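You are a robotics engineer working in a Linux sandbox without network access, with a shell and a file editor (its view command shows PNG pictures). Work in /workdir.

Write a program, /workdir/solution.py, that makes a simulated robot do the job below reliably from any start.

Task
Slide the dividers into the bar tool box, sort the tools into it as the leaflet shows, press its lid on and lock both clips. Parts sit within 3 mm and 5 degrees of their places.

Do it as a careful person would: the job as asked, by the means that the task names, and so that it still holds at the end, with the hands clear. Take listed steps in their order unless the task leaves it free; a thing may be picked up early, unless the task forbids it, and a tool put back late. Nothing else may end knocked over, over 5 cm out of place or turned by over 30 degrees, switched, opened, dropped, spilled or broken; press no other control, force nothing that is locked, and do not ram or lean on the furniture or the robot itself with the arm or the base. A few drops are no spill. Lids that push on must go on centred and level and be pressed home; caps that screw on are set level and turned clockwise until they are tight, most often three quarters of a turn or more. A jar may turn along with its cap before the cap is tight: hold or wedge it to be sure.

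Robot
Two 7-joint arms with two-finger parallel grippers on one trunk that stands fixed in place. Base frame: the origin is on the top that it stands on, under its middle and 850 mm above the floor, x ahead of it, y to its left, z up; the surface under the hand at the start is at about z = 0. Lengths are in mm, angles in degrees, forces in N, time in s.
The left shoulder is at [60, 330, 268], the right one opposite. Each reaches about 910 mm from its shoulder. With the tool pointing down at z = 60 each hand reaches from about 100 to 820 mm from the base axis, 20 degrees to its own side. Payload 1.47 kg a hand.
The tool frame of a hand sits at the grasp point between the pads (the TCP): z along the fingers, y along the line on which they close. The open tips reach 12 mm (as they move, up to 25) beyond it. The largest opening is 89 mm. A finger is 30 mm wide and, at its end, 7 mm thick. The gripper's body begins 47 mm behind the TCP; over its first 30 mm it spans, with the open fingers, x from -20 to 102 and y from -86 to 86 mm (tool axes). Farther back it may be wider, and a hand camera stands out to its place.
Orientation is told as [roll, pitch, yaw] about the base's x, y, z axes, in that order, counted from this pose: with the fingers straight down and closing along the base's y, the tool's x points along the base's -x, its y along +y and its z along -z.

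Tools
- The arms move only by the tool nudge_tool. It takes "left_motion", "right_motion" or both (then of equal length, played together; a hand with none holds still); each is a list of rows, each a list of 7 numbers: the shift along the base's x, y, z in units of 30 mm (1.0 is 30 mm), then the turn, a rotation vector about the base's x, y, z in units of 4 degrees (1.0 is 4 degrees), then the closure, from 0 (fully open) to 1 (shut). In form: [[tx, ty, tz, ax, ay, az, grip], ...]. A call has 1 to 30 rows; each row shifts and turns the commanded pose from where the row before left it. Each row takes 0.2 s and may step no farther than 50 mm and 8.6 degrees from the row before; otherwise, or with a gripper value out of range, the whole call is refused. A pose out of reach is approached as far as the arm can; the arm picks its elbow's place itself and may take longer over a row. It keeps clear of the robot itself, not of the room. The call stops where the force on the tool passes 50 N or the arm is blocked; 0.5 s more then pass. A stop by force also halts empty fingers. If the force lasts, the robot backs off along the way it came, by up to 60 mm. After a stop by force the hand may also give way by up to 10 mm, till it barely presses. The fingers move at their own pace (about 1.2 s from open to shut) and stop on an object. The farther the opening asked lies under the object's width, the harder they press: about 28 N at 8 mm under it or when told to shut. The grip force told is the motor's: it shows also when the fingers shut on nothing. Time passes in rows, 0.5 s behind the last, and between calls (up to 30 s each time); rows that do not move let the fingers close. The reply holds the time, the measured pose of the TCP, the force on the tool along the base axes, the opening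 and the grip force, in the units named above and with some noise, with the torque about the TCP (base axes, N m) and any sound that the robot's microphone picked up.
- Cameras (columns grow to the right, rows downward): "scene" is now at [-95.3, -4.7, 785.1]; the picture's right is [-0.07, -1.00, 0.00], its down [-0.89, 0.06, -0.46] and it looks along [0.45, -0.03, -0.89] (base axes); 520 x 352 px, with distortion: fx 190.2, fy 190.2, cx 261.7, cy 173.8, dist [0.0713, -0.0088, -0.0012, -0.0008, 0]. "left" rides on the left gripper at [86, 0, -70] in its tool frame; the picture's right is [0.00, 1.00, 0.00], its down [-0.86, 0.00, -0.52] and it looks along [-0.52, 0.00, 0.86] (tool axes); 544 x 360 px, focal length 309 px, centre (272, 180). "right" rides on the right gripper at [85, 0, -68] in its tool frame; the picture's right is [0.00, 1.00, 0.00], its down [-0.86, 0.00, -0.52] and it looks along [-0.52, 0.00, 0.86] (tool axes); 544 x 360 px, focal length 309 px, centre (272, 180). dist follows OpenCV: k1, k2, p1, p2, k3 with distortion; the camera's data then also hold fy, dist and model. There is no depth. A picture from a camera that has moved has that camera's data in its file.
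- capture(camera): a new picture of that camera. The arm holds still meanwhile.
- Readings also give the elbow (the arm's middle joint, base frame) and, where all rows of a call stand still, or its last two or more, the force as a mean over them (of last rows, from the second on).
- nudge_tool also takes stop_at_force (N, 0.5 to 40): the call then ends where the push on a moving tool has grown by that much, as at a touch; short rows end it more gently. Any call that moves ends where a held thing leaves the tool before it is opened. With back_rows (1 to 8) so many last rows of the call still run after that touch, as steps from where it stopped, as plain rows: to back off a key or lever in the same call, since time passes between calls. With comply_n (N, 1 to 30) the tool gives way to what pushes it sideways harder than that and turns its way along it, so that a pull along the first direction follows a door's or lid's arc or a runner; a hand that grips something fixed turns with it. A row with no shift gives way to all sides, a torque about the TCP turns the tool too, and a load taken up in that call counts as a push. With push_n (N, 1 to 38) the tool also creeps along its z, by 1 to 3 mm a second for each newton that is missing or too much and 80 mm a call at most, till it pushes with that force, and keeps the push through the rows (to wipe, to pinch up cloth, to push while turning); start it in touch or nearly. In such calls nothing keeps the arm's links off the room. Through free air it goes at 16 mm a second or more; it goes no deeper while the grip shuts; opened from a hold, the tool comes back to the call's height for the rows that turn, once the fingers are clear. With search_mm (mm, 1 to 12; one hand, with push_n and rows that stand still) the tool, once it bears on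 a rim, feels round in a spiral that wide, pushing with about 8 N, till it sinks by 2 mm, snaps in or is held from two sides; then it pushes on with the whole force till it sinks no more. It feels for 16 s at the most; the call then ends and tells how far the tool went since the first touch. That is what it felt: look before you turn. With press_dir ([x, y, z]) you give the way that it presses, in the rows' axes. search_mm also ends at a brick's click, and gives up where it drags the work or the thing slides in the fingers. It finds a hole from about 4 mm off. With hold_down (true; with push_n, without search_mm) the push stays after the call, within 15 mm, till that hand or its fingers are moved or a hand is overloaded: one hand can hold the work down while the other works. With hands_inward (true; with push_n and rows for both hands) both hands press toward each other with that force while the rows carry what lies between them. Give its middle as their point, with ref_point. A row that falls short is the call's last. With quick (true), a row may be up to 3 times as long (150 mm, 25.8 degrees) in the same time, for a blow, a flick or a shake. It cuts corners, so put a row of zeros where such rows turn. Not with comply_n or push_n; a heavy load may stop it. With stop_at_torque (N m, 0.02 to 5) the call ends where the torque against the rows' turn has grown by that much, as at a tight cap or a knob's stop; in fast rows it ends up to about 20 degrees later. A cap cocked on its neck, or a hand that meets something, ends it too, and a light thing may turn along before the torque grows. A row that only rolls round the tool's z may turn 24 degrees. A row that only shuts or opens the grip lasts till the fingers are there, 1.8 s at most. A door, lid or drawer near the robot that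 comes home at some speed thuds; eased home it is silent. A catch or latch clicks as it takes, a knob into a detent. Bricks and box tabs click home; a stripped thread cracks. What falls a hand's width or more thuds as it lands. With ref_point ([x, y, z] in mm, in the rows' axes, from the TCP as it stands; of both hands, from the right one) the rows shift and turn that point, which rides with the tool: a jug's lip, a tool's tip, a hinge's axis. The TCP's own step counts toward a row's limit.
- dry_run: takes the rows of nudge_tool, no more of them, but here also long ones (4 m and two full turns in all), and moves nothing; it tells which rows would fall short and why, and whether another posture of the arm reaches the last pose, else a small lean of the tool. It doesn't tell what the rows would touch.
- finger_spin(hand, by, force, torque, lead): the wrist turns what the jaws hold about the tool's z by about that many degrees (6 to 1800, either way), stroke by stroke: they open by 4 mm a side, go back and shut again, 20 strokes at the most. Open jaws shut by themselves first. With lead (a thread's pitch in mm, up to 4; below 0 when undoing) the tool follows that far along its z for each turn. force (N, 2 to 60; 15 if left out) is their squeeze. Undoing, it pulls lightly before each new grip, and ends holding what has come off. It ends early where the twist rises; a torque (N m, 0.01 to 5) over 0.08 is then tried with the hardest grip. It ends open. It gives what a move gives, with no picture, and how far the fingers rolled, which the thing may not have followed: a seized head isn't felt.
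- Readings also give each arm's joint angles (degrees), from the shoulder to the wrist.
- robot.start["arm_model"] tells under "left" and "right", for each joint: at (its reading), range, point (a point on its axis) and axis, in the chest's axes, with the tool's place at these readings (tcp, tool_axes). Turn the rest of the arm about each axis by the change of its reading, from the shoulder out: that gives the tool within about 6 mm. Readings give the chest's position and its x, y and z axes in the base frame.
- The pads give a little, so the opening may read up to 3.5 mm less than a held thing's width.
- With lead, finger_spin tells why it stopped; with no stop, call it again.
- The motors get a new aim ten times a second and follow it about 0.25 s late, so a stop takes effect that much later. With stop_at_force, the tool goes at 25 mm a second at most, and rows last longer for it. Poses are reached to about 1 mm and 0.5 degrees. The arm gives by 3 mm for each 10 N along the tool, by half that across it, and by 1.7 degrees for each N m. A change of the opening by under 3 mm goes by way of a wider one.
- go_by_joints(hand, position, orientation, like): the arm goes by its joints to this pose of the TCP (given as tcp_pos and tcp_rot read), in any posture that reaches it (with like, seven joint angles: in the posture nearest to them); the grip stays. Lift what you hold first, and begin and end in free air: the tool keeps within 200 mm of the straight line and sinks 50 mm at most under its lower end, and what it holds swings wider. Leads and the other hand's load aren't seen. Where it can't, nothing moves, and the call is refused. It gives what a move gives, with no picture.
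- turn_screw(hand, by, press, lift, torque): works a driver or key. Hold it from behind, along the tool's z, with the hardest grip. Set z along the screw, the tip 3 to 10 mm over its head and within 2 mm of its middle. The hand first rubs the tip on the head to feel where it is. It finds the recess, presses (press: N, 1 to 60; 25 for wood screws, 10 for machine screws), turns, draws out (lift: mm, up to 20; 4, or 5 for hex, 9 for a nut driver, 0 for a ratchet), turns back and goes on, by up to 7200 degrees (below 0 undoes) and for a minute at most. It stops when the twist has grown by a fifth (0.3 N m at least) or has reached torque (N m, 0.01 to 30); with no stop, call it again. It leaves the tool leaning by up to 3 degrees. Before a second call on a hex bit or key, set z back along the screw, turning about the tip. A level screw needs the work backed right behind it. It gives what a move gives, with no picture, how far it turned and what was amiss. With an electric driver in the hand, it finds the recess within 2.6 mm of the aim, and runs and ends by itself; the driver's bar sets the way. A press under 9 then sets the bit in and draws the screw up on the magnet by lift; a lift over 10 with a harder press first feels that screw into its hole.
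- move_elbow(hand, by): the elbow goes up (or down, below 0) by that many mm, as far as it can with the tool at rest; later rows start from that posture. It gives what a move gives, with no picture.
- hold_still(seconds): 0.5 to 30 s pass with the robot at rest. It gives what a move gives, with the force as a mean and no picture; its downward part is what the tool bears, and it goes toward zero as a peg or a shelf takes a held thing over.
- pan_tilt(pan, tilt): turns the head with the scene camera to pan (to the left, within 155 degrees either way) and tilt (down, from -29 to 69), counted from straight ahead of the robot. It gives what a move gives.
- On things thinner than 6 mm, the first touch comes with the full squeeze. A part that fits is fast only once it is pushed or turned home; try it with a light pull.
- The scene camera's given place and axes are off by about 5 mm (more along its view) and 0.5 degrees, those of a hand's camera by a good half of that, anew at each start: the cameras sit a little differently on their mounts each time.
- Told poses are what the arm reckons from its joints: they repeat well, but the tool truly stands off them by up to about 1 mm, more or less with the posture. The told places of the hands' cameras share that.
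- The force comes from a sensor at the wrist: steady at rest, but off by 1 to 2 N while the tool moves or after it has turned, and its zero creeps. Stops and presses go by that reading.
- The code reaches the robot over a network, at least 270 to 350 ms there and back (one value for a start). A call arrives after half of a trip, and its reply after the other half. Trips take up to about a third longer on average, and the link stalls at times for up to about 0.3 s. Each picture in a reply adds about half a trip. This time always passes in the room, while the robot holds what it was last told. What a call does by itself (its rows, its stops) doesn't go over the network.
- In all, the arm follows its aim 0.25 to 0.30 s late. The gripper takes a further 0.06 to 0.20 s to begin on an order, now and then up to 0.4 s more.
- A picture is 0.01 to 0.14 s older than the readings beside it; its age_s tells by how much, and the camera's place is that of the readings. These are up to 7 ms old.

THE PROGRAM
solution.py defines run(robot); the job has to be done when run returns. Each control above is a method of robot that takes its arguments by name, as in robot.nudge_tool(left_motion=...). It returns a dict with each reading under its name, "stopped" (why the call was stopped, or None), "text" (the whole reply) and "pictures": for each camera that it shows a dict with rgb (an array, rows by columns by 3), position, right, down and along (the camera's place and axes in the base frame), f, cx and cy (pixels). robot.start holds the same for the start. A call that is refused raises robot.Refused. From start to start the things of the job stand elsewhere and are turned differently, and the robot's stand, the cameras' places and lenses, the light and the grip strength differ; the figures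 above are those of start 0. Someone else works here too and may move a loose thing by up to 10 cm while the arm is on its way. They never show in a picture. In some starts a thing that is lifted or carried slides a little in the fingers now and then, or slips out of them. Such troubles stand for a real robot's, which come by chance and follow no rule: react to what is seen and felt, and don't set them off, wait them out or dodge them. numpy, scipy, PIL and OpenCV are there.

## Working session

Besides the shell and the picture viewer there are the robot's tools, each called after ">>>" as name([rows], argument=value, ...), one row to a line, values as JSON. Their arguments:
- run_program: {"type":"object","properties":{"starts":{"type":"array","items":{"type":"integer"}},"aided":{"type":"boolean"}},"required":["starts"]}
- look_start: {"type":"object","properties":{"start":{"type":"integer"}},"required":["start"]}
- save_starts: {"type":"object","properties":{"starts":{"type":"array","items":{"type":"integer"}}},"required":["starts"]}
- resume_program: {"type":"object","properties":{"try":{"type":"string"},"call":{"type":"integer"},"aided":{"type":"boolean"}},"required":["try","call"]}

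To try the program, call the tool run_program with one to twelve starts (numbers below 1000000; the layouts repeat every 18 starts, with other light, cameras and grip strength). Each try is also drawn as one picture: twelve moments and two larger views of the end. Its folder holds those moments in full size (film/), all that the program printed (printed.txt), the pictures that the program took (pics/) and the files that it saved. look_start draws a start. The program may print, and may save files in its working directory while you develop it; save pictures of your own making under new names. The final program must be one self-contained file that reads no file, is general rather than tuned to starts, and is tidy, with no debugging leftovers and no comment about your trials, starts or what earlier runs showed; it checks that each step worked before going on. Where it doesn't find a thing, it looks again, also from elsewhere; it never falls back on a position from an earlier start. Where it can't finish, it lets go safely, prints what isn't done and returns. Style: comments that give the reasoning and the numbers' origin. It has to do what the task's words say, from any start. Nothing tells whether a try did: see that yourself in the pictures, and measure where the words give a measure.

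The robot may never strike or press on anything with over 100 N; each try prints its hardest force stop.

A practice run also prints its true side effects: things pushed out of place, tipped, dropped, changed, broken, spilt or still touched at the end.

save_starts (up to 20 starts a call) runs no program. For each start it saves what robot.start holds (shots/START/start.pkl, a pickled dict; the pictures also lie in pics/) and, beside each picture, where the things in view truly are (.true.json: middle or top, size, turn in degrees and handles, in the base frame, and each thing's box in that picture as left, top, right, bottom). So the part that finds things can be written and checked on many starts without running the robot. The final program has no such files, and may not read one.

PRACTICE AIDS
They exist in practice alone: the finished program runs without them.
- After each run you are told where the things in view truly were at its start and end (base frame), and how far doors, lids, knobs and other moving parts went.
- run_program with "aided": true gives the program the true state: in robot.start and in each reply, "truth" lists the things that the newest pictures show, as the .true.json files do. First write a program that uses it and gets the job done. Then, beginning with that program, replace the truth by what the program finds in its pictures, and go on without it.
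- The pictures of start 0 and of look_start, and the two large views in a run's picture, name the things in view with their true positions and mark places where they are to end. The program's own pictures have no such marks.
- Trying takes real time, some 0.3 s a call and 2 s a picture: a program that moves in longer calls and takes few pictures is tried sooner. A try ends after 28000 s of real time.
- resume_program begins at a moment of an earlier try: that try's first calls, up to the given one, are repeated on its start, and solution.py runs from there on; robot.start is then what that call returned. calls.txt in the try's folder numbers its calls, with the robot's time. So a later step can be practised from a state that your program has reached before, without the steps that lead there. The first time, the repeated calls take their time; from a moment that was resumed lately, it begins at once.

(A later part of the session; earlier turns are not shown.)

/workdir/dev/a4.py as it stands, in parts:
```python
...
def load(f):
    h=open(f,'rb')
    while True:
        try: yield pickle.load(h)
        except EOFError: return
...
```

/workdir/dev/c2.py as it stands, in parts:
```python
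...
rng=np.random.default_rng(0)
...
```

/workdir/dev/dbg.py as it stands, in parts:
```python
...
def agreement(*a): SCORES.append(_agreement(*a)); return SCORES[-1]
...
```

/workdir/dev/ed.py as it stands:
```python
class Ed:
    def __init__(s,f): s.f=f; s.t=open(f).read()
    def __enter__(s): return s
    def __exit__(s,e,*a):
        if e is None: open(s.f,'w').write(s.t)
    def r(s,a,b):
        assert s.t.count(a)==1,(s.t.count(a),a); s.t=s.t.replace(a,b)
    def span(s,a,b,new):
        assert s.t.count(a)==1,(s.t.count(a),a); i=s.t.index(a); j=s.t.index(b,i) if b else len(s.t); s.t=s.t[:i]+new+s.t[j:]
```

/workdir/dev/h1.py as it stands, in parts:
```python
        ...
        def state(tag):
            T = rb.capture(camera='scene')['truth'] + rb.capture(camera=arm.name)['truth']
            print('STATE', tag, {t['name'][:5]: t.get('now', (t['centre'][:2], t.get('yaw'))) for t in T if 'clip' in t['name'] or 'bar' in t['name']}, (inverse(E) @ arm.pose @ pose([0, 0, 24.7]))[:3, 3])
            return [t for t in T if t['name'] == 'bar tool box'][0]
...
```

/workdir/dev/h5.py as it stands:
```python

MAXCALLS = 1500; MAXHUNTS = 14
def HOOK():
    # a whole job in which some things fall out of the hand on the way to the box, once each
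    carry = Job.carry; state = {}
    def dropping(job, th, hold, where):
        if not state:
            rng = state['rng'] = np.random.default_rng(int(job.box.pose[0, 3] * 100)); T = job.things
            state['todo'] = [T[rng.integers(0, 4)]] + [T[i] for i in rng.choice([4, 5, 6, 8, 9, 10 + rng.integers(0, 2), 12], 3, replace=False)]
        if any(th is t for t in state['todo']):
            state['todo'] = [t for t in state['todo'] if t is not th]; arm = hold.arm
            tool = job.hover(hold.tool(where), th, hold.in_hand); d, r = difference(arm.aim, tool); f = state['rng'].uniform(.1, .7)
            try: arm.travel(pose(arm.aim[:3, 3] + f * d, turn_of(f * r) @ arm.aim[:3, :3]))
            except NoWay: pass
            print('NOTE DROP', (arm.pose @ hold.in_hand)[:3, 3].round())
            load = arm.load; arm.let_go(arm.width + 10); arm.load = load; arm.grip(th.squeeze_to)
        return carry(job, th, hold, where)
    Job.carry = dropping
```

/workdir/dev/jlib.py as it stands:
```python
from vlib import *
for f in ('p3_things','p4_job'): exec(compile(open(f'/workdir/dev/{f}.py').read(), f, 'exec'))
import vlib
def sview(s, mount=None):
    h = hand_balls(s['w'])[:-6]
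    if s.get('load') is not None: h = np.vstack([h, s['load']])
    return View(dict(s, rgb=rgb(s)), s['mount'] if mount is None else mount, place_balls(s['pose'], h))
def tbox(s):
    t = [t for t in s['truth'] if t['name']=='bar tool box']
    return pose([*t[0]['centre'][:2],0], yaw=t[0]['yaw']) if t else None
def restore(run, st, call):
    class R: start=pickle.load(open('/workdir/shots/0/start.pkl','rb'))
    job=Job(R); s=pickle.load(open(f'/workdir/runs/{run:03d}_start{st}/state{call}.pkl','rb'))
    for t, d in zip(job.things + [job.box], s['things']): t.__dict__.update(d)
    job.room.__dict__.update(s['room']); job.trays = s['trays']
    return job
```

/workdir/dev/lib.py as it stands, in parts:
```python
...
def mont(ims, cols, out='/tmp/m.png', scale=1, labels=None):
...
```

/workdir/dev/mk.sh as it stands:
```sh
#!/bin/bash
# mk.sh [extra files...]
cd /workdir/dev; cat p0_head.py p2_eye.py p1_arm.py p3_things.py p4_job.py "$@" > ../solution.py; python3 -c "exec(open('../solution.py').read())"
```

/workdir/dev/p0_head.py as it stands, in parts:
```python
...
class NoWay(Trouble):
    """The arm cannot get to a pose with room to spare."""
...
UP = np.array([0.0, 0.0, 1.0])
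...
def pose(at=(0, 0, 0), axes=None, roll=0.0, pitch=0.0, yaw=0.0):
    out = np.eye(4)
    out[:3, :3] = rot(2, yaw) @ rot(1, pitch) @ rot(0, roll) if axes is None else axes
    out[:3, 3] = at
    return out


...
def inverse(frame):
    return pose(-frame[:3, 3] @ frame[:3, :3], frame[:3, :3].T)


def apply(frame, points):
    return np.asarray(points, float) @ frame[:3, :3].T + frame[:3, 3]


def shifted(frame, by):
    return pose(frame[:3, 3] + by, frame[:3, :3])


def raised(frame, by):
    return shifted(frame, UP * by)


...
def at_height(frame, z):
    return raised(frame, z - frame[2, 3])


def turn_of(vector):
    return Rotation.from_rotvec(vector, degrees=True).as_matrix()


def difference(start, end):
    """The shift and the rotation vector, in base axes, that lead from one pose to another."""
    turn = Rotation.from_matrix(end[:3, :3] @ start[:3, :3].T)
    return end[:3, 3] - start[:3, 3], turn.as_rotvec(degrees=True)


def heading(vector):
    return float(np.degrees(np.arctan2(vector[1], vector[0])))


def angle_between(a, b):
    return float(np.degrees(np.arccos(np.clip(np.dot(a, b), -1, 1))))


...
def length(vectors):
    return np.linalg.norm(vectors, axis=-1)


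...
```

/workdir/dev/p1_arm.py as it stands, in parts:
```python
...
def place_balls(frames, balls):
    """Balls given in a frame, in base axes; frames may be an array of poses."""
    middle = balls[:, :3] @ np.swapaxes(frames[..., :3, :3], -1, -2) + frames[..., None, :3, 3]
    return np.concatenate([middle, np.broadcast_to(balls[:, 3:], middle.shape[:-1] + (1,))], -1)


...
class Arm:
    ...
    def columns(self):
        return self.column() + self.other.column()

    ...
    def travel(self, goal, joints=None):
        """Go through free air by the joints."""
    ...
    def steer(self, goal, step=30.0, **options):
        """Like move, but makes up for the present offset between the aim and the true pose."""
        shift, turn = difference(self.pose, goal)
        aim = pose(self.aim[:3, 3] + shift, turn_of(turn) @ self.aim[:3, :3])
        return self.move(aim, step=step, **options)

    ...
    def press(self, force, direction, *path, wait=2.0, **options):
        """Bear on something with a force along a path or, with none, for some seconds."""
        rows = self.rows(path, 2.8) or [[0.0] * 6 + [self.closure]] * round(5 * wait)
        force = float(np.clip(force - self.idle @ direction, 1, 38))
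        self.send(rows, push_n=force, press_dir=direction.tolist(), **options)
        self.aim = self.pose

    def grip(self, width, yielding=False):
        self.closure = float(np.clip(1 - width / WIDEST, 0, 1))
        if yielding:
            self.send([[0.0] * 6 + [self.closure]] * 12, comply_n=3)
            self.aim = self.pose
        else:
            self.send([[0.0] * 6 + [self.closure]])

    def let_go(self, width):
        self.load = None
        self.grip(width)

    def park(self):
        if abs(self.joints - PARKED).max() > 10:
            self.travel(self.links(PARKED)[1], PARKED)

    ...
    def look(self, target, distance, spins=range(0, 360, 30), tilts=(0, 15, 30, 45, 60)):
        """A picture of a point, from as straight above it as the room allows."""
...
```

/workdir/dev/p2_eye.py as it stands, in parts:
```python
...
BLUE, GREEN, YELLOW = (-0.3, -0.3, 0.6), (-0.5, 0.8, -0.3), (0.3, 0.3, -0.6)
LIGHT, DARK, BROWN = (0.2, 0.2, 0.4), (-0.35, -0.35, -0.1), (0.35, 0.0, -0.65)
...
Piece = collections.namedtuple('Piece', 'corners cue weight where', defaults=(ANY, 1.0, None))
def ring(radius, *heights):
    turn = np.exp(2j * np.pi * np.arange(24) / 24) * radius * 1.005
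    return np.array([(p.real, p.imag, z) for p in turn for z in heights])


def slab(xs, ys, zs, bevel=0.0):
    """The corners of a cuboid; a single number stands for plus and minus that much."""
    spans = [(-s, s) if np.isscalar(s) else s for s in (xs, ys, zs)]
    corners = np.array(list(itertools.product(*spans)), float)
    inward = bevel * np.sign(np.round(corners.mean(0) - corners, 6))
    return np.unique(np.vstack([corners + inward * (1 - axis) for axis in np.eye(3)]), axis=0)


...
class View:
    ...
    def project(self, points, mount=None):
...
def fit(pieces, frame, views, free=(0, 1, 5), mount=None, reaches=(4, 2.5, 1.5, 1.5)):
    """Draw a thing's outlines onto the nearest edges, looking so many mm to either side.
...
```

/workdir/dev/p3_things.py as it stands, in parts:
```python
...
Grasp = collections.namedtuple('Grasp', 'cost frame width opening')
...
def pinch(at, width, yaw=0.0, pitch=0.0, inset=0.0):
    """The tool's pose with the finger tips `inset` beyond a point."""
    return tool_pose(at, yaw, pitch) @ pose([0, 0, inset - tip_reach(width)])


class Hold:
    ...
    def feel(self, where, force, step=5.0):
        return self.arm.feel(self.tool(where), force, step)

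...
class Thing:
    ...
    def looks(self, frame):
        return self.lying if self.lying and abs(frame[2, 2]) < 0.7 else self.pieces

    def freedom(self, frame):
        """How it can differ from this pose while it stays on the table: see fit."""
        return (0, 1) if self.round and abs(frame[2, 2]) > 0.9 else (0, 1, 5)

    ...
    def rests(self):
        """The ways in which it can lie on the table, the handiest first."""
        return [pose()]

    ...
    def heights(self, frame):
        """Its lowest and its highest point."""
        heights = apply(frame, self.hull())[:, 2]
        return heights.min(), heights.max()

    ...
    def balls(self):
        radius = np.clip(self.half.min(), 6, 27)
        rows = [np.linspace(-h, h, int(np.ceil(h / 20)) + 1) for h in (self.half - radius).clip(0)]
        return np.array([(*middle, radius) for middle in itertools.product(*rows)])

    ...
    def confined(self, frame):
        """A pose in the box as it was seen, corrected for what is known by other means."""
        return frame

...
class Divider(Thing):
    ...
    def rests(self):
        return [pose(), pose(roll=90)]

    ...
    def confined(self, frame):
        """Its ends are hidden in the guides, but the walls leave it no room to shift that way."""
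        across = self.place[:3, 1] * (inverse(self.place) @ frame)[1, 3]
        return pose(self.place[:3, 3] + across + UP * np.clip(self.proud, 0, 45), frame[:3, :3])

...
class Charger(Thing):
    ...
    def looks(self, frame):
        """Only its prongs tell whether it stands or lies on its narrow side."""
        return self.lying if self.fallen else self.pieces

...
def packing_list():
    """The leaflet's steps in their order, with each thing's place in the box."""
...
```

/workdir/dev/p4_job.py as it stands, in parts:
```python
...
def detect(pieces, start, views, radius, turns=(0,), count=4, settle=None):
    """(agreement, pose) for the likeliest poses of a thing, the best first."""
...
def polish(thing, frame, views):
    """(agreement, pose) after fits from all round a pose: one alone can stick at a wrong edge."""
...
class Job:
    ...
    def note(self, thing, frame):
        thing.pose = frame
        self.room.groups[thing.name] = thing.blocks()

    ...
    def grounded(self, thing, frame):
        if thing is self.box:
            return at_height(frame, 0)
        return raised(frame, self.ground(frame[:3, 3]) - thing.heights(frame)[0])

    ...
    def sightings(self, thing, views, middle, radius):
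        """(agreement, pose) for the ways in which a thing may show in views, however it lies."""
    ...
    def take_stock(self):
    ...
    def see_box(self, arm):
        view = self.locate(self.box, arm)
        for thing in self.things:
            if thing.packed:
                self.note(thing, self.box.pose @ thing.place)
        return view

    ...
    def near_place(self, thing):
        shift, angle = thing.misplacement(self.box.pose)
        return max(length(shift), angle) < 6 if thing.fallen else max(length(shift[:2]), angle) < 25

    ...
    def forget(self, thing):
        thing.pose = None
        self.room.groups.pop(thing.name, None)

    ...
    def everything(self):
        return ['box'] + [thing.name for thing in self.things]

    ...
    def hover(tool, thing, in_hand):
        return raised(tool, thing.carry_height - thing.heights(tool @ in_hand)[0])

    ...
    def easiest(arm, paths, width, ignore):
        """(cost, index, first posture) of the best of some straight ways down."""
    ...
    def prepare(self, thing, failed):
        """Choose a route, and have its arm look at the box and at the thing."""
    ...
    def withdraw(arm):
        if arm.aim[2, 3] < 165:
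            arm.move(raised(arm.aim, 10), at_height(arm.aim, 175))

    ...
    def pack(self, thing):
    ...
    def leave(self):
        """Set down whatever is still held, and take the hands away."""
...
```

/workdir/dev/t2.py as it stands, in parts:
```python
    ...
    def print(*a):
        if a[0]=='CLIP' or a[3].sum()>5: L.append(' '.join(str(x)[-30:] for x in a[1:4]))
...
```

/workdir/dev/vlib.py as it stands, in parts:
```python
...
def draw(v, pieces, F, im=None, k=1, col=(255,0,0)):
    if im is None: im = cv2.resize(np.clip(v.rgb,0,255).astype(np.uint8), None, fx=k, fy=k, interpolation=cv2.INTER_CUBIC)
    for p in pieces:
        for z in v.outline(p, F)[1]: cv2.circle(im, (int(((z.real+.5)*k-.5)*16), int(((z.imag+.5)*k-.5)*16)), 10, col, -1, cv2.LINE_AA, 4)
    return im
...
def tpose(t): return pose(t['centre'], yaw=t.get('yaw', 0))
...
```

```bash
cd /workdir/dev; cat vlib.py lib.py | cut -c1-220; grep -h "SPOT .* divider True" ../runs/03[2346]_start*/log.txt | sed -E 's/SPOT ([a-z]+) .*True ([0-9.]+).*err/\1 \2/' | tr -s ' ' | awk '{printf "%s; ", $0}' | sed 's/\[ /[/g; s/ \]/]/g' | cut -c1-4500
```

```text
from lib import *
for f in ('p0_head','p1_arm','p2_eye'): exec(compile(open(f'/workdir/dev/{f}.py').read(), f, 'exec'))
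def mkview(s, mount=None):
    p = dict(s, rgb=rgb(s))
    if s['hand'] == 'scene': return View(p)
    return View(p, np.eye(4) if mount is None else mount, place_balls(s['pose'], hand_balls(s['w'])[:-6]))
def draw(v, pieces, F, im=None, k=1, col=(255,0,0)):
    if im is None: im = cv2.resize(np.clip(v.rgb,0,255).astype(np.uint8), None, fx=k, fy=k, interpolation=cv2.INTER_CUBIC)
    for p in pieces:
        for z in v.outline(p, F)[1]: cv2.circle(im, (int(((z.real+.5)*k-.5)*16), int(((z.imag+.5)*k-.5)*16)), 10, col, -1, cv2.LINE_AA, 4)
    return im
def crop(im, v, F, k, r):
    c = v.project(F[:3,3]); return cv2.getRectSubPix(im, (2*r, 2*r), (float(c.real*k), float(c.imag*k)))
def tpose(t): return pose(t['centre'], yaw=t.get('yaw', 0))
def rect(v, F, xs, ys, z, s):
    X, Y = np.meshgrid(np.arange(*xs, s), np.arange(ys[1], ys[0], -s))
    return sample(v.rgb, v.project(apply(F, np.dstack([X, Y, X*0+z])))).clip(0,255).astype(np.uint8)
RUNS = {st: 18 if st < 20 else 19 if st < 28 else 20 for st in range(18, 36)}
def truths(st):
    T = []
    for t in pickle.load(open(f'/workdir/runs/{RUNS[st]:03d}_start{st}/truth.pkl', 'rb')):
        if not any(u['name'] == t['name'] and length(np.subtract(u['centre'], t['centre'])) < 9 for u in T): T.append(t)
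    return T
def tget(T, name): return [tpose(t) for t in T if t['name'] == name]
import pickle, cv2, numpy as np, glob, json, sys, time
import os
if os.path.exists("/tmp/m.png"): os.remove("/tmp/m.png")
np.set_printoptions(precision=2, suppress=True, linewidth=200)
def load(run, start):
    p = f'/workdir/runs/{run:03d}_start{start}/shots.pks'
    if os.path.exists(p):
        f = open(p, 'rb'); S = []
        while f.peek(1): S.append(pickle.load(f))
        return S
    S = pickle.load(open(f'/workdir/runs/{run:03d}_start{start}/shots.pkl', 'rb'))
    return S
def rgb(s): return s['rgb'] if 'rgb' in s else cv2.imdecode(s['png'], 1)
def mont(ims, cols, out='/tmp/m.png', scale=1, labels=None):
    ims = [cv2.resize(np.ascontiguousarray(i if i.ndim == 3 else np.dstack([i] * 3)).astype(np.uint8), None, fx=scale, fy=scale, interpolation=cv2.INTER_AREA if scale < 1 else cv2.INTER_CUBIC) for i in ims]
    h = max(i.shape[0] for i in ims); w = max(i.shape[1] for i in ims); rows = -(-len(ims) // cols)
    M = np.zeros((rows * h, cols * w, 3), np.uint8)
    for k, i in enumerate(ims):
        if labels: cv2.putText(i, str(labels[k]), (3, 13), 0, .45, (255, 40, 40), 1, cv2.LINE_AA)
        M[k // cols * h:k // cols * h + i.shape[0], k % cols * w:k % cols * w + i.shape[1]] = i
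    cv2.imwrite(out, M[..., ::-1])
long 0.94 [0.6 -0.1 -0.5] -0.2; left 0.82 [-2.9 -0.2 -0.5] -0.2; right 0.93 [0.7 -0.1 -0.5] -0.2; short 0.96 [0.3 -0.2 -0.5] -0.3; long 0.95 [-0.1 -1.4 -0.5] -0.0; left 0.87 [0. -0.8 -0.5] 0.1; right 0.91 [0.1 -1. -0.5] 0.0; short 0.96 [-0.4 -1.7 -0.5] 0.0; short 0.93 [0.4 -1.1 -0.5] 0.1; long 0.94 [-1.5 -0.2 -0.5] -0.3; left 0.91 [-1.3 0.2 -0.5] -0.3; right 0.92 [-1.2 -0. -0.5] -0.2; short 0.96 [1.3 -0.7 -0.5] -0.1; long 0.96 [1. -0.6 -0.5] 0.0; left 0.86 [-2.7 -0.6 -0.5] 0.0; right 0.92 [1.2 -0.8 -0.5] 0.1; short 0.96 [-2.2 0.9 -0.5] 0.0; long 0.95 [0.4 0.3 -0.5] -0.1; left 0.86 [6.1 -0.2 -0.5] -0.1; right 0.92 [1.1 -0.1 -0.5] -0.1; short 0.96 [0.5 -0.5 -0.5] -0.0; long 0.91 [0.7 -0.2 -0.5] -0.2; left 0.90 [0.4 -0. -0.5] -0.2; right 0.87 [0.2 -1.1 -0.5] -0.5; short 0.95 [-0.4 -1.1 -0.5] -0.6; long 0.92 [-1. -0. -0.5] 0.5; left 0.87 [-1.4 -0.4 -0.5] 0.5; right 0.92 [2.7 -1.7 -0.5] 0.2; short 0.96 [-0.9 -0.2 -0.5] -0.4; long 0.93 [0.1 -0.6 -0.5] -0.3; left 0.74 [-18.1 -0.2 -0.5] -0.4; left 0.91 [-0. -0.4 -0.5] -0.3; left 0.81 [-3. -0.5 -0.5] -0.3; right 0.90 [1.4 -0.9 -0.5] -0.3; right 0.89 [0.3 1.6 -0.5] 0.1; short 0.93 [1. -0.4 -0.5] -0.5; long 0.93 [-1.6 -0. -0.5] -0.1; left 0.88 [-1.6 0. -0.5] -0.1; right 0.92 [-1.3 0.4 -0.5] -0.1; short 0.96 [1.5 -0.5 -0.5] 0.1; long 0.95 [1.4 -0.3 -0.5] -0.0; left 0.73 [16.1 -0.6 -0.5] -0.1; left 0.88 [0.9 -0.2 -0.5] -0.0; left 0.88 [0.2 0.1 -0.5] -0.1; right 0.91 [-0.9 -0.3 -0.5] -0.1; short 0.96 [-0.8 -0.6 -0.5] -0.2; long 0.95 [0.7 -0. -0.5] -0.1; left 0.81 [-2.8 -0.2 -0.5] -0.1; right 0.91 [0.8 -0.1 -0.5] -0.1; short 0.96 [0.4 -0.1 -0.5] -0.1; long 0.91 [0.7 -0.3 -0.5] -0.2; left 0.90 [0.5 0.4 -0.5] -0.2; right 0.88 [-0.1 -1. -0.5] -0.6; short 0.95 [-0.2 -1.6 -0.5] -0.6; long 0.93 [-1. 0.3 -0.5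] -0.2; left 0.83 [5. -0.3 -0.5] -0.2; right 0.92 [-0.1 0.5 -0.5] -0.2; short 0.96 [-0.5 0.8 -0.5] -0.2; long 0.93 [0.8 -0.6 -0.5] -0.2; left 0.87 [3.9 -0.8 -0.5] -0.2; right 0.93 [0.9 -0.5 -0.5] -0.3; short 0.97 [0.7 -0.7 -0.5] -0.3; long 0.94 [0.2 0.4 -0.5] -0.2; left 0.86 [-3.3 0.7 -0.5] -0.2; right 0.91 [1.1 0.4 -0.5] -0.2; short 0.95 [2.5 -0.5 -0.5] -0.5; long 0.93 [6.8 -1.7 -0.5] -0.1; left 0.90 [0.3 0.6 -0.5] 0.2; right 0.89 [1.4 -1.1 -0.5] -0.1; short 0.96 [0.9 -1.6 -0.5] 0.0; long 0.95 [0.4 -0.6 -0.5] -0.0; left 0.91 [-0.1 -1.2 -0.5] 0.1; right 0.83 [3.8 -0.1 -0.5] 0.0; short 0.97 [0.9 1.6 -0.5] 0.0; long 0.87 [-10.4 0.2 -0.5] -0.2; left 0.87 [0.2 -0.3 -0.5] -0.1; right 0.91 [-0.7 -0.1 -0.5] -0.2; short 0.97 [-1. -0.3 -0.5] -0.2; long 0.93 [-0. -0.2 -0.5] -0.1; left 0.87 [-0.9 -0.7 -0.5] -0.1; long 0.90 [-5.1 -0.7 -0.5] -0.6; left 0.91 [0.3 -1. -0.5] -0.7; right 0.92 [1.2 -0.3 -0.5] -0.6; short 0.93 [-0.9 0.9 -0.5] -0.5; long 0.94 [-0.8 -0.8 -0.5] 0.4; left 0.91 [-0.5 -0.7 -0.5] 0.2; right 0.93 [-0.4 -0.6 -0.5] 0.4; short 0.94 [-0.3 -0.1 -0.5] 0.2; long 0.94 [-0.6 -0.4 -0.5] -0.2; left 0.91 [-1.4 -0.3 -0.5] -0.0; right 0.88 [-0. -0.8 -0.5] -0.2; short 0.97 [2.1 -0.4 -0.5] -0.0; long 0.97 [6.4 -0.6 -0.5] -0.1; left 0.88 [-0.5 -0.3 -0.5] -0.1; right 0.88 [0.4 -0. -0.5] -0.1; short 0.95 [-1. -2. -0.5] -0.4; long 0.92 [-0.5 0.1 -0.5] 0.4; left 0.79 [-18.4 -0.2 -0.5] 0.3; left 0.89 [-0.9 -0.2 -0.5] 0.4; left 0.87 [-1.3 -0.3 -0.5] 0.5; right 0.92 [2.1 -0.6 -0.5] 0.3; 
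```

```bash
cd /workdir/dev; cat > v9.py <<'E'
from jlib import *
TRUE = {'long': 'long divider', 'left': 'cross divider', 'righ': 'cross divider', 'shor': 'short divider'}
T={t.name:t for t in packing_list()}; rng=np.random.default_rng(0); E=collections.defaultdict(list); ims=[]
for d in sorted(glob.glob('/workdir/runs/03[2346]_start*')):
    run,st=int(d.split('/')[-1][:3]),int(d.split('start')[1]); seen=set()
    for s in load(run,st):
        n=s['tag'][7:]
        if not(s['tag'].startswith('locate') and 'divider' in n) or n in seen: continue
        seen.add(n); th=T[n]; v=sview(s)
        t=min((t for t in s['truth'] if t['name']==TRUE[n[:4]]),key=lambda t:abs(v.project(np.array(t['centre'])+UP*27)-v.centre)); F=at_height(tpose(t),33.5)
        F0=detect(th.pieces,shifted(F,[rng.normal()*3,rng.normal(),0]),[v],18,np.arange(-12,12,min(15,300/th.half[0])),2)[0][1]
        sc,G=polish(th,F0,[v]); e=(inverse(F)@G)[0,3]; E[n].append(round(e,1))
        if abs(e)>3:
            print(run,st,n,e,sc,agreement(th.pieces,fit(th.pieces,F,[v]),[v]), apply(inverse(F),v.told[:3,3])); ims.append(draw(v,th.pieces,G,k=2))
for n in E: print(n,np.sort(E[n]))
if ims: mont(ims[:2],1)
E
python3 v9.py
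```

```text
36 43 long divider 6.376515352131378 0.9720487230974446 0.959725846438155 [  0.6   0.3 268.9]
long divider [-1.6 -1.5 -1.1 -1.1 -0.9 -0.7 -0.5 -0.1  0.   0.1  0.4  0.5  0.5  0.6  0.6  0.7  0.7  0.7  0.8  1.   1.   1.3  1.6  6.4]
left cross divider [-1.8 -1.7 -1.5 -1.4 -1.3 -1.3 -0.8 -0.6 -0.5 -0.4 -0.1 -0.  -0.   0.1  0.1  0.1  0.1  0.1  0.2  0.3  0.3  0.3  0.4  0.6]
right cross divider [-1.2 -1.1 -0.8 -0.6 -0.5 -0.1 -0.1 -0.1 -0.   0.3  0.4  0.7  0.8  0.8  1.   1.   1.1  1.2  1.2  1.3  1.4  2.1  2.7]
short divider [-2.2 -1.  -1.  -1.  -0.8 -0.8 -0.5 -0.5 -0.4 -0.3 -0.2  0.3  0.4  0.6  0.7  0.7  0.9  1.   1.3  1.6  2.1  2.5]
```

View /tmp/m.png

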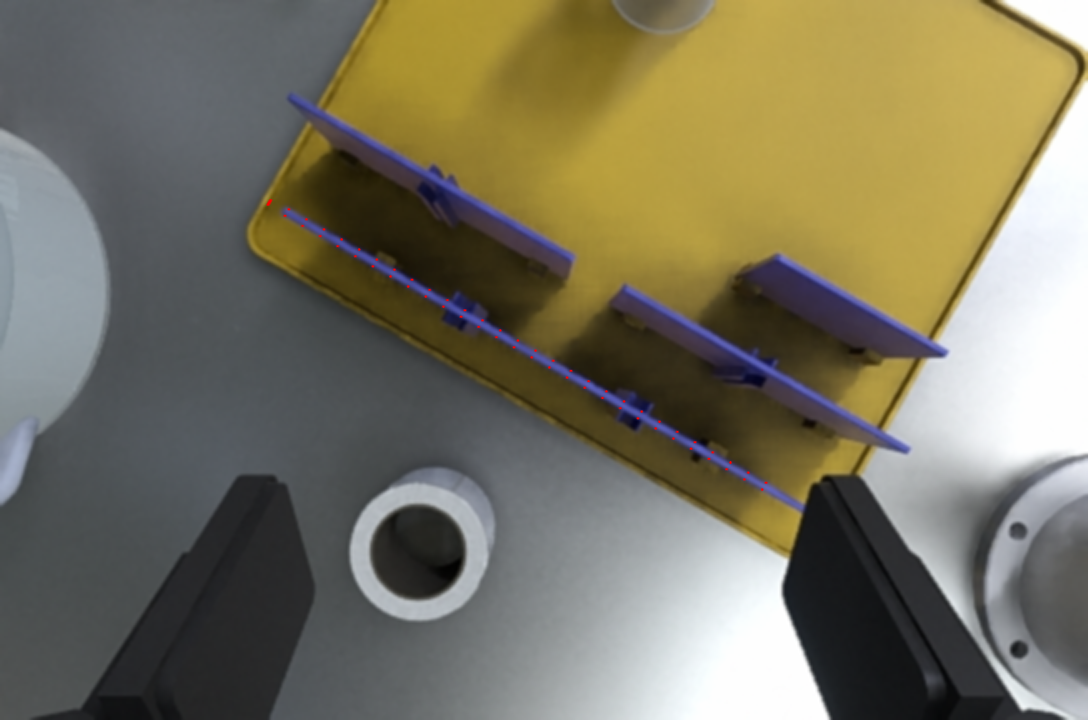

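```bash
cd /workdir/dev; python3 - <<'E'
from ed import Ed
with Ed('p3_things.py') as e:
    e.r("""        self.pieces = [Piece(slab(*self.half), BLUE)]
        # The grooves between its ribs run out at its lower edge only.
        self.lying = self.pieces + [Piece(slab((x - 2, x + 2), 1.5, (-27.5, -17)), DARK, 0.15,
                                          lambda points: abs(points[:, 2] + 22) < 4) for x in ribs]
""", """        plate = [Piece(slab(*self.half), BLUE)]
        self.pieces = plate + [Piece(slab((x - 4, x + 4), 6.5, (-27.5, 17)), BLUE, 0.2,
                                     lambda points: abs(points[:, 1]) > 3.5) for x in ribs]
        # The grooves between its ribs run out at its lower edge only.
        self.lying = plate + [Piece(slab((x - 2, x + 2), 1.5, (-27.5, -17)), DARK, 0.15,
                                    lambda points: abs(points[:, 2] + 22) < 4) for x in ribs]
""")
    e.r("""        top = at_height(self.pose, self.heights(self.pose)[1])
        try:
            return arm.look(top[:3, 3], 170 + 0.6 * self.half[0], tilts=(0, 15, 30))
        except NoWay:
            return arm.look(top[:3, 3], 260)
""", """        \"\"\"A long thing should lie along the picture, or the fingers hide one of its ends.\"\"\"
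        top = at_height(self.pose, self.heights(self.pose)[1])[:3, 3]
        distance, yaw = 170 + 0.6 * self.half[0], heading(self.pose[:, 0])
        if self.half[0] > 90:
            with contextlib.suppress(NoWay):
                return arm.look(top, distance, yaw + np.array([0, 15, 165, 180, 195, 345]), (0,))
        with contextlib.suppress(NoWay):
            return arm.look(top, distance, tilts=(0, 15, 30))
        return arm.look(top, 260)
""")
E
python3 v9.py; cat > /tmp/q.py <<'E'
import sys; sys.path.insert(0,'/workdir/dev')
from jlib import *
ims=[];L=[]
for st,key in ((36,'examine'),(38,'examine charger'),(40,'hunt'),(42,'inspect cup'),(47,'inspect right')):
    S=load(36,st)
    if key.startswith('insp'):
        i=[i for i,s in enumerate(S) if s['tag'].startswith('hunt '+key[8:])][0]; s=S[i-1]
    else: s=[s for s in S if s['tag'].startswith(key)][0]
    ims.append(rgb(s)); L.append(f"{st} {s['tag']} {s['call']}")
mont(ims,2,labels=L)
E
python3 /tmp/q.py
```

```text
long divider [-1.5 -1.5 -1.1 -1.1 -0.9 -0.8 -0.5 -0.1 -0.1  0.2  0.4  0.4  0.5  0.6  0.6  0.6  0.7  0.7  0.8  0.8  1.   1.   1.3  1.5]
left cross divider [-2.3 -2.1 -1.9 -1.6 -1.6 -1.5 -0.9 -0.6 -0.6 -0.5 -0.4 -0.1 -0.1 -0.1 -0.   0.1  0.1  0.1  0.2  0.2  0.2  0.3  0.3  0.3]
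right cross divider [-1.2 -0.9 -0.9 -0.5 -0.5 -0.1 -0.1 -0.   0.1  0.4  0.5  0.7  0.7  0.9  0.9  1.1  1.2  1.2  1.4  1.6  2.   2.3  2.9]
short divider [-2.2 -1.  -1.  -1.  -0.8 -0.8 -0.5 -0.5 -0.4 -0.3 -0.2  0.3  0.4  0.6  0.7  0.7  0.9  1.   1.3  1.6  2.1  2.5]
```

View /tmp/m.png

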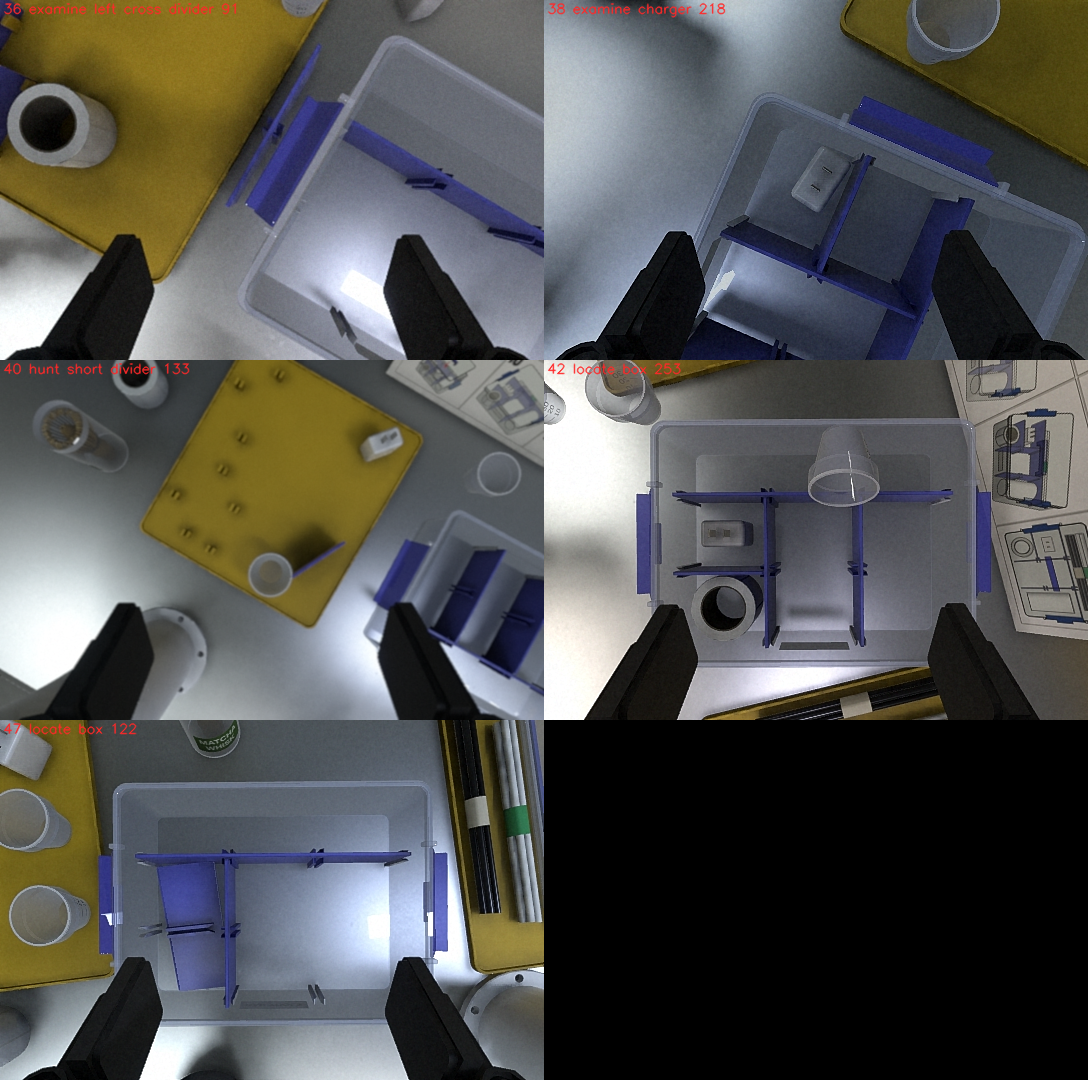

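```bash
cd /workdir/dev
python3 - <<'E'
from ed import Ed
with Ed('p3_things.py') as e:
    e.r("""        return (abs(apply(inverse(self.pose), points)) < self.half + 4).all(-1).any()
""", """        points = abs(apply(inverse(self.pose), points))
        if self.round:
            points[..., 0] = length(points[..., :2])
        return (points < self.half + 4).all(-1).any()
""")
    e.r("""        return [Grasp(abs(pitch) / 15, pinch([0, 0, 3], 24, 0, pitch, 7), 24, 44)
                for pitch in (0, 15, -15, 30, -30)]
""", """        \"\"\"By its body or, where the fingers have no room beside that, by its prongs.\"\"\"
        return [Grasp(abs(pitch) / 15, pinch([0, 0, 3], 24, 0, pitch, 7), 24, 44)
                for pitch in (0, 15, -15, 30, -30)] + [Grasp(9, pinch([0, 0, 16], 6.4), 6.4, 18)]
""")
    e.r("""    def releases(self, grasp):
        roll = np.degrees""", """    def confined(self, frame):
        \"\"\"The clear wall mirrors it, but it cannot lie in the wall.\"\"\"
        return shifted(frame, [0, min(80 - frame[1, 3], 0), 0])

    def releases(self, grasp):
        roll = np.degrees""")
with Ed('p4_job.py') as e:
    e.r("""    def sightings(self, thing, views, middle, radius):
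        \"\"\"(agreement, pose) for the ways in which a thing may show in views, however it lies.\"\"\"
        found, step = [], min(15, 300 / length(thing.half[:2]))
        for rest in thing.rests():
            start = self.grounded(thing, pose(middle[:3, 3]) @ rest)
            turns = np.arange(0, 360, step) if 5 in thing.freedom(start) else (0,)
            found += detect(thing.looks(start), start, views, radius, turns, 8,
                            lambda frame: self.grounded(thing, frame))
""", """    def sightings(self, thing, views, middle, radius, lift=0.0):
        \"\"\"(agreement, pose) for the ways in which a thing may show in views, however it lies.\"\"\"
        def settle(frame):
            return raised(self.grounded(thing, frame), lift)

        found, step = [], min(15, 300 / length(thing.half[:2]))
        for rest in thing.rests():
            start = settle(pose(middle[:3, 3]) @ rest)
            turns = np.arange(0, 360, step) if 5 in thing.freedom(start) else (0,)
            found += detect(thing.looks(start), start, views, radius, turns, 8, settle)
""")
    e.r("""            yield self.sightings(thing, [arm.look(around[:3, 3] * (1, 1, 0), 430)], around, 220)
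""", """            yield self.sightings(thing, [arm.look(around[:3, 3] * (1, 1, 0), 430)], around, 220)
        views = [self.see_box(arm)]     # in the box, or on top of the dividers
        yield [sighting for lift in (0, 25, 52)
               for sighting in self.sightings(thing, views, self.box.pose, 125, lift)]
""")
    e.r("""        sightings = sorted(self.sightings(thing, views[:1], thing.pose, 40),
                           key=lambda option: -option[0])
""", """        sightings = self.sightings(thing, views[:1], thing.pose, 40)
        lift = (thing.pose - self.grounded(thing, thing.pose))[2, 3]
        if lift > 15:
            sightings += self.sightings(thing, views[:1], thing.pose, 40, lift)
        sightings.sort(key=lambda option: -option[0])
""")
    e.r("""                if thing.seen_by is not None:
                    thing.seen_by = None
                    raise
""", """                if thing.seen_by is not None:
                    self.draw_out(thing)
                    raise
""")
    e.r("""        route = first = self.prepare(thing, failed)
""", """        route = first = self.prepare(thing, failed)
        if len(failed) % 4 == 3 and not self.near_place(thing):
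            failed.append(first)
            return self.draw_out(thing)
""")
    e.r("""    def reach_in(self, tools, width, height):
        \"\"\"Bring the hand that last saw the box above the best of some poses in the box.\"\"\"
        arm, tools = self.working, [self.box.pose @ tool for tool in tools]
        paths = [(at_height(tool, 160), tool) for tool in tools]
        cost, index, joints = self.easiest(arm, paths, width, self.everything())
        if not np.isfinite(cost):
            raise NoWay(f'the {arm.name} hand does not reach into the box')
        arm.grip(width)
        arm.travel(paths[index][0], joints)
        arm.steer(raised(tools[index], height))
        return arm, tools[index]
""", """    def approach(self, arm, tools, width, height, ignore):
        \"\"\"Bring a hand above the best of some poses, and tell which that is.\"\"\"
        paths = [(at_height(tool, 160), tool) for tool in tools]
        cost, index, joints = self.easiest(arm, paths, width, ignore)
        if not np.isfinite(cost):
            raise NoWay(f'the {arm.name} hand does not get down to {tools[0][:3, 3].round()}')
        arm.other.park()
        arm.grip(width)
        arm.travel(paths[index][0], joints)
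        arm.steer(raised(tools[index], height))
        return tools[index]

    def reach_in(self, tools, width, height):
        \"\"\"The same for poses in the box, and for the hand that saw the box last.\"\"\"
        arm = self.working
        return arm, self.approach(arm, self.box.pose @ tools, width, height, self.everything())

    def draw_out(self, thing):
        \"\"\"Where the fingers have no room beside a thing, their tips bear on it and draw it out.\"\"\"
        def room(shift):
            frames = np.linspace(thing.pose, shifted(thing.pose, shift), 6)
            gaps = self.room.gaps(place_balls(frames, thing.balls()), [thing.name],
                                  self.arms[0].columns()).min(1)
            return min(gaps[-1], 40) + 5 * gaps.min() - length(shift) / 10

        arm, thing.seen_by = thing.seen_by or self.working, None
        shift = max(np.vstack([ring(far, 0) for far in (12, 25, 45)]), key=room)
        top = at_height(thing.pose, thing.heights(thing.pose)[1])[:3, 3]
        tool = self.approach(arm, [pinch(top, 0, yaw) for yaw in range(0, 360, 20)], 0, 20,
                             [thing.name, 'pegs'])
        try:
            thing.fallen, self.box.seen_by = True, None
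            arm.feel(raised(tool, 10 - top[2]), 2, step=3)
            arm.press(2.5, -UP)
            arm.press(2.5, -UP, tool, shifted(tool, shift))
            self.note(thing, shifted(thing.pose, shift / 2))
        finally:
            self.withdraw(arm)
""")
E
cat > /tmp/q.py <<'E'
import sys; sys.path.insert(0,'/workdir/dev')
from jlib import *
from v8 import TRUE
for st,call,i,c in ((40,116,3,133),(42,232,6,253),(47,99,2,122)):
    job=restore(36,st,call); th=job.things[i]; job.forget(th); th.fallen=True
    s=[s for s in load(36,st) if s['call']==c][0]; v=sview(s)
    print(st,[t['centre'] for t in s['truth'] if t['name']==TRUE[th.name[:4]]])
    S=job.sightings(th,[v],pose([276,212,0]),220) if st==40 else [x for l in (0,25,52) for x in job.sightings(th,[v],job.box.pose,125,l)]
    for sc,f in sorted(S,key=lambda o:-o[0])[:4]: print('  %.2f'%sc,f[:3,3],round(angle_between(f[:3,2],UP)))
E
python3 /tmp/q.py; grep -n "^ *18[0-9]\|^ *21[0-9]" ../runs/036_start38/calls.txt | head -3; ls ../runs/036_start38 ../runs/036_start36| tr '\n' ' '; cat h3.py h2.py
```

```text
40 [[278.0, 214.0, 33.0]]
  0.71 [275.85 214.54  33.5 ] 0
42 [[220.0, 96.0, 24.0], [125.0, 123.0, 24.0], [391.0, -28.0, 80.0]]
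  0.60 [ 278.42 -109.95   53.  ] 0
  0.58 [391.82 -29.31  78.64] 74
  0.51 [388.16 -29.06  28.  ] 180
  0.51 [ 343.66 -172.87   51.64] 74
47 [[195.0, -48.0, 32.0], [200.0, -12.0, 19.0]]
  0.54 [202.41  -9.6   10.5 ] 90
180:180 372.1 s nudge_tool
181:181 373.7 s nudge_tool
182:182 377.9 s nudge_tool
../runs/036_start36: calls.txt film film.png log.txt pics printed.txt shots.pks solution.py state46.pkl state72.pkl  ../runs/036_start38: calls.txt film film.png log.txt pics printed.txt shots.pks solution.py state131.pkl state159.pkl state189.pkl state47.pkl state75.pkl 
def HOOK():
    WhiteStraws.skid += 6; BlackStraws.skid -= 6

RESUME = '/workdir/runs/025_start0/state630.pkl'
def HOOK():
    cw = Job.clip_ways
    def ways(job, end):
        first = 'right clip' in job.open_clips and abs(end[:3, 0] @ job.box.pose[:3, 0] - 1) < .1
        return [w for w in cw(job, end) if abs(w[2][0][:3, 2] @ end[:3, 0]) < .05 and (abs(w[2][0][:3, 2] @ end[:3, 1]) < .1) == first]
    Job.clip_ways = ways
```

```bash
cd /workdir/dev; python3 - <<'E'
from ed import Ed
with Ed('p4_job.py') as e:
    e.r("""        views = [self.see_box(arm)]     # in the box, or on top of the dividers
        yield [sighting for lift in (0, 25, 52)
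               for sighting in self.sightings(thing, views, self.box.pose, 125, lift)]
""", """            views = [self.see_box(arm)]     # in the box, or on top of the dividers
            yield [sighting for lift in (0, 25, 52)
                   for sighting in self.sightings(thing, views, self.box.pose, 125, lift)]
""")
E
cat > h6.py <<'E'

MAXCALLS = 1000; MAXHUNTS = 20
def HOOK():
    # things fall out of the hand on the way to the box, once each; no clips
    carry = Job.carry; state = {}
    def dropping(job, th, hold, where):
        if not state:
            rng = state['rng'] = np.random.default_rng(int(job.box.pose[0, 3] * 100)); T = job.things
            state['old'] = any(length(job.box.pose[:2, 3] - p) < 4 for p in ((333, -66), (310, -167), (317, -15), (356, -80)))
            if state['old']: state['todo'] = [T[rng.integers(0, 4)]] + [T[i] for i in rng.choice([4, 5, 6, 8, 9, 10 + rng.integers(0, 2), 12], 3, replace=False)]
            else: state['todo'] = [t for t in T if rng.random() < .7]
        if any(th is t for t in state['todo']):
            state['todo'] = [t for t in state['todo'] if t is not th]; arm = hold.arm
            tool = job.hover(hold.tool(where), th, hold.in_hand); d, r = difference(arm.aim, tool); f = state['rng'].uniform(*((.1, .7) if state['old'] else (0, .35)))
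            try: arm.travel(pose(arm.aim[:3, 3] + f * d, turn_of(f * r) @ arm.aim[:3, :3]))
            except NoWay: pass
            print('NOTE DROP', (arm.pose @ hold.in_hand)[:3, 3].round())
            load = arm.load; arm.let_go(arm.width + 10); arm.load = load; arm.grip(th.squeeze_to)
        return carry(job, th, hold, where)
    Job.carry = dropping
    def do(job):
        job.take_stock()
        for th in job.things:
            try: job.pack(th)
            except Trouble as e:
                print('NOTE GAVE UP', e); job.leave()
                if th is job.things[0]: break
            if not state.get('todo', 1): break
        raise RuntimeError('done')
    Job.do = do
E
python3 fake.py 0 14 | cut -c1-200; bash mk.sh dbg.py h6.py
```

```text
0 15s calls 292 ref 0 views 10
14 29s calls 333 ref 0 views 10 | room [32.  0.] 20 | whisk: the left arm finds no clear way to [ 11. 200. 210.] x2 | wh0
```

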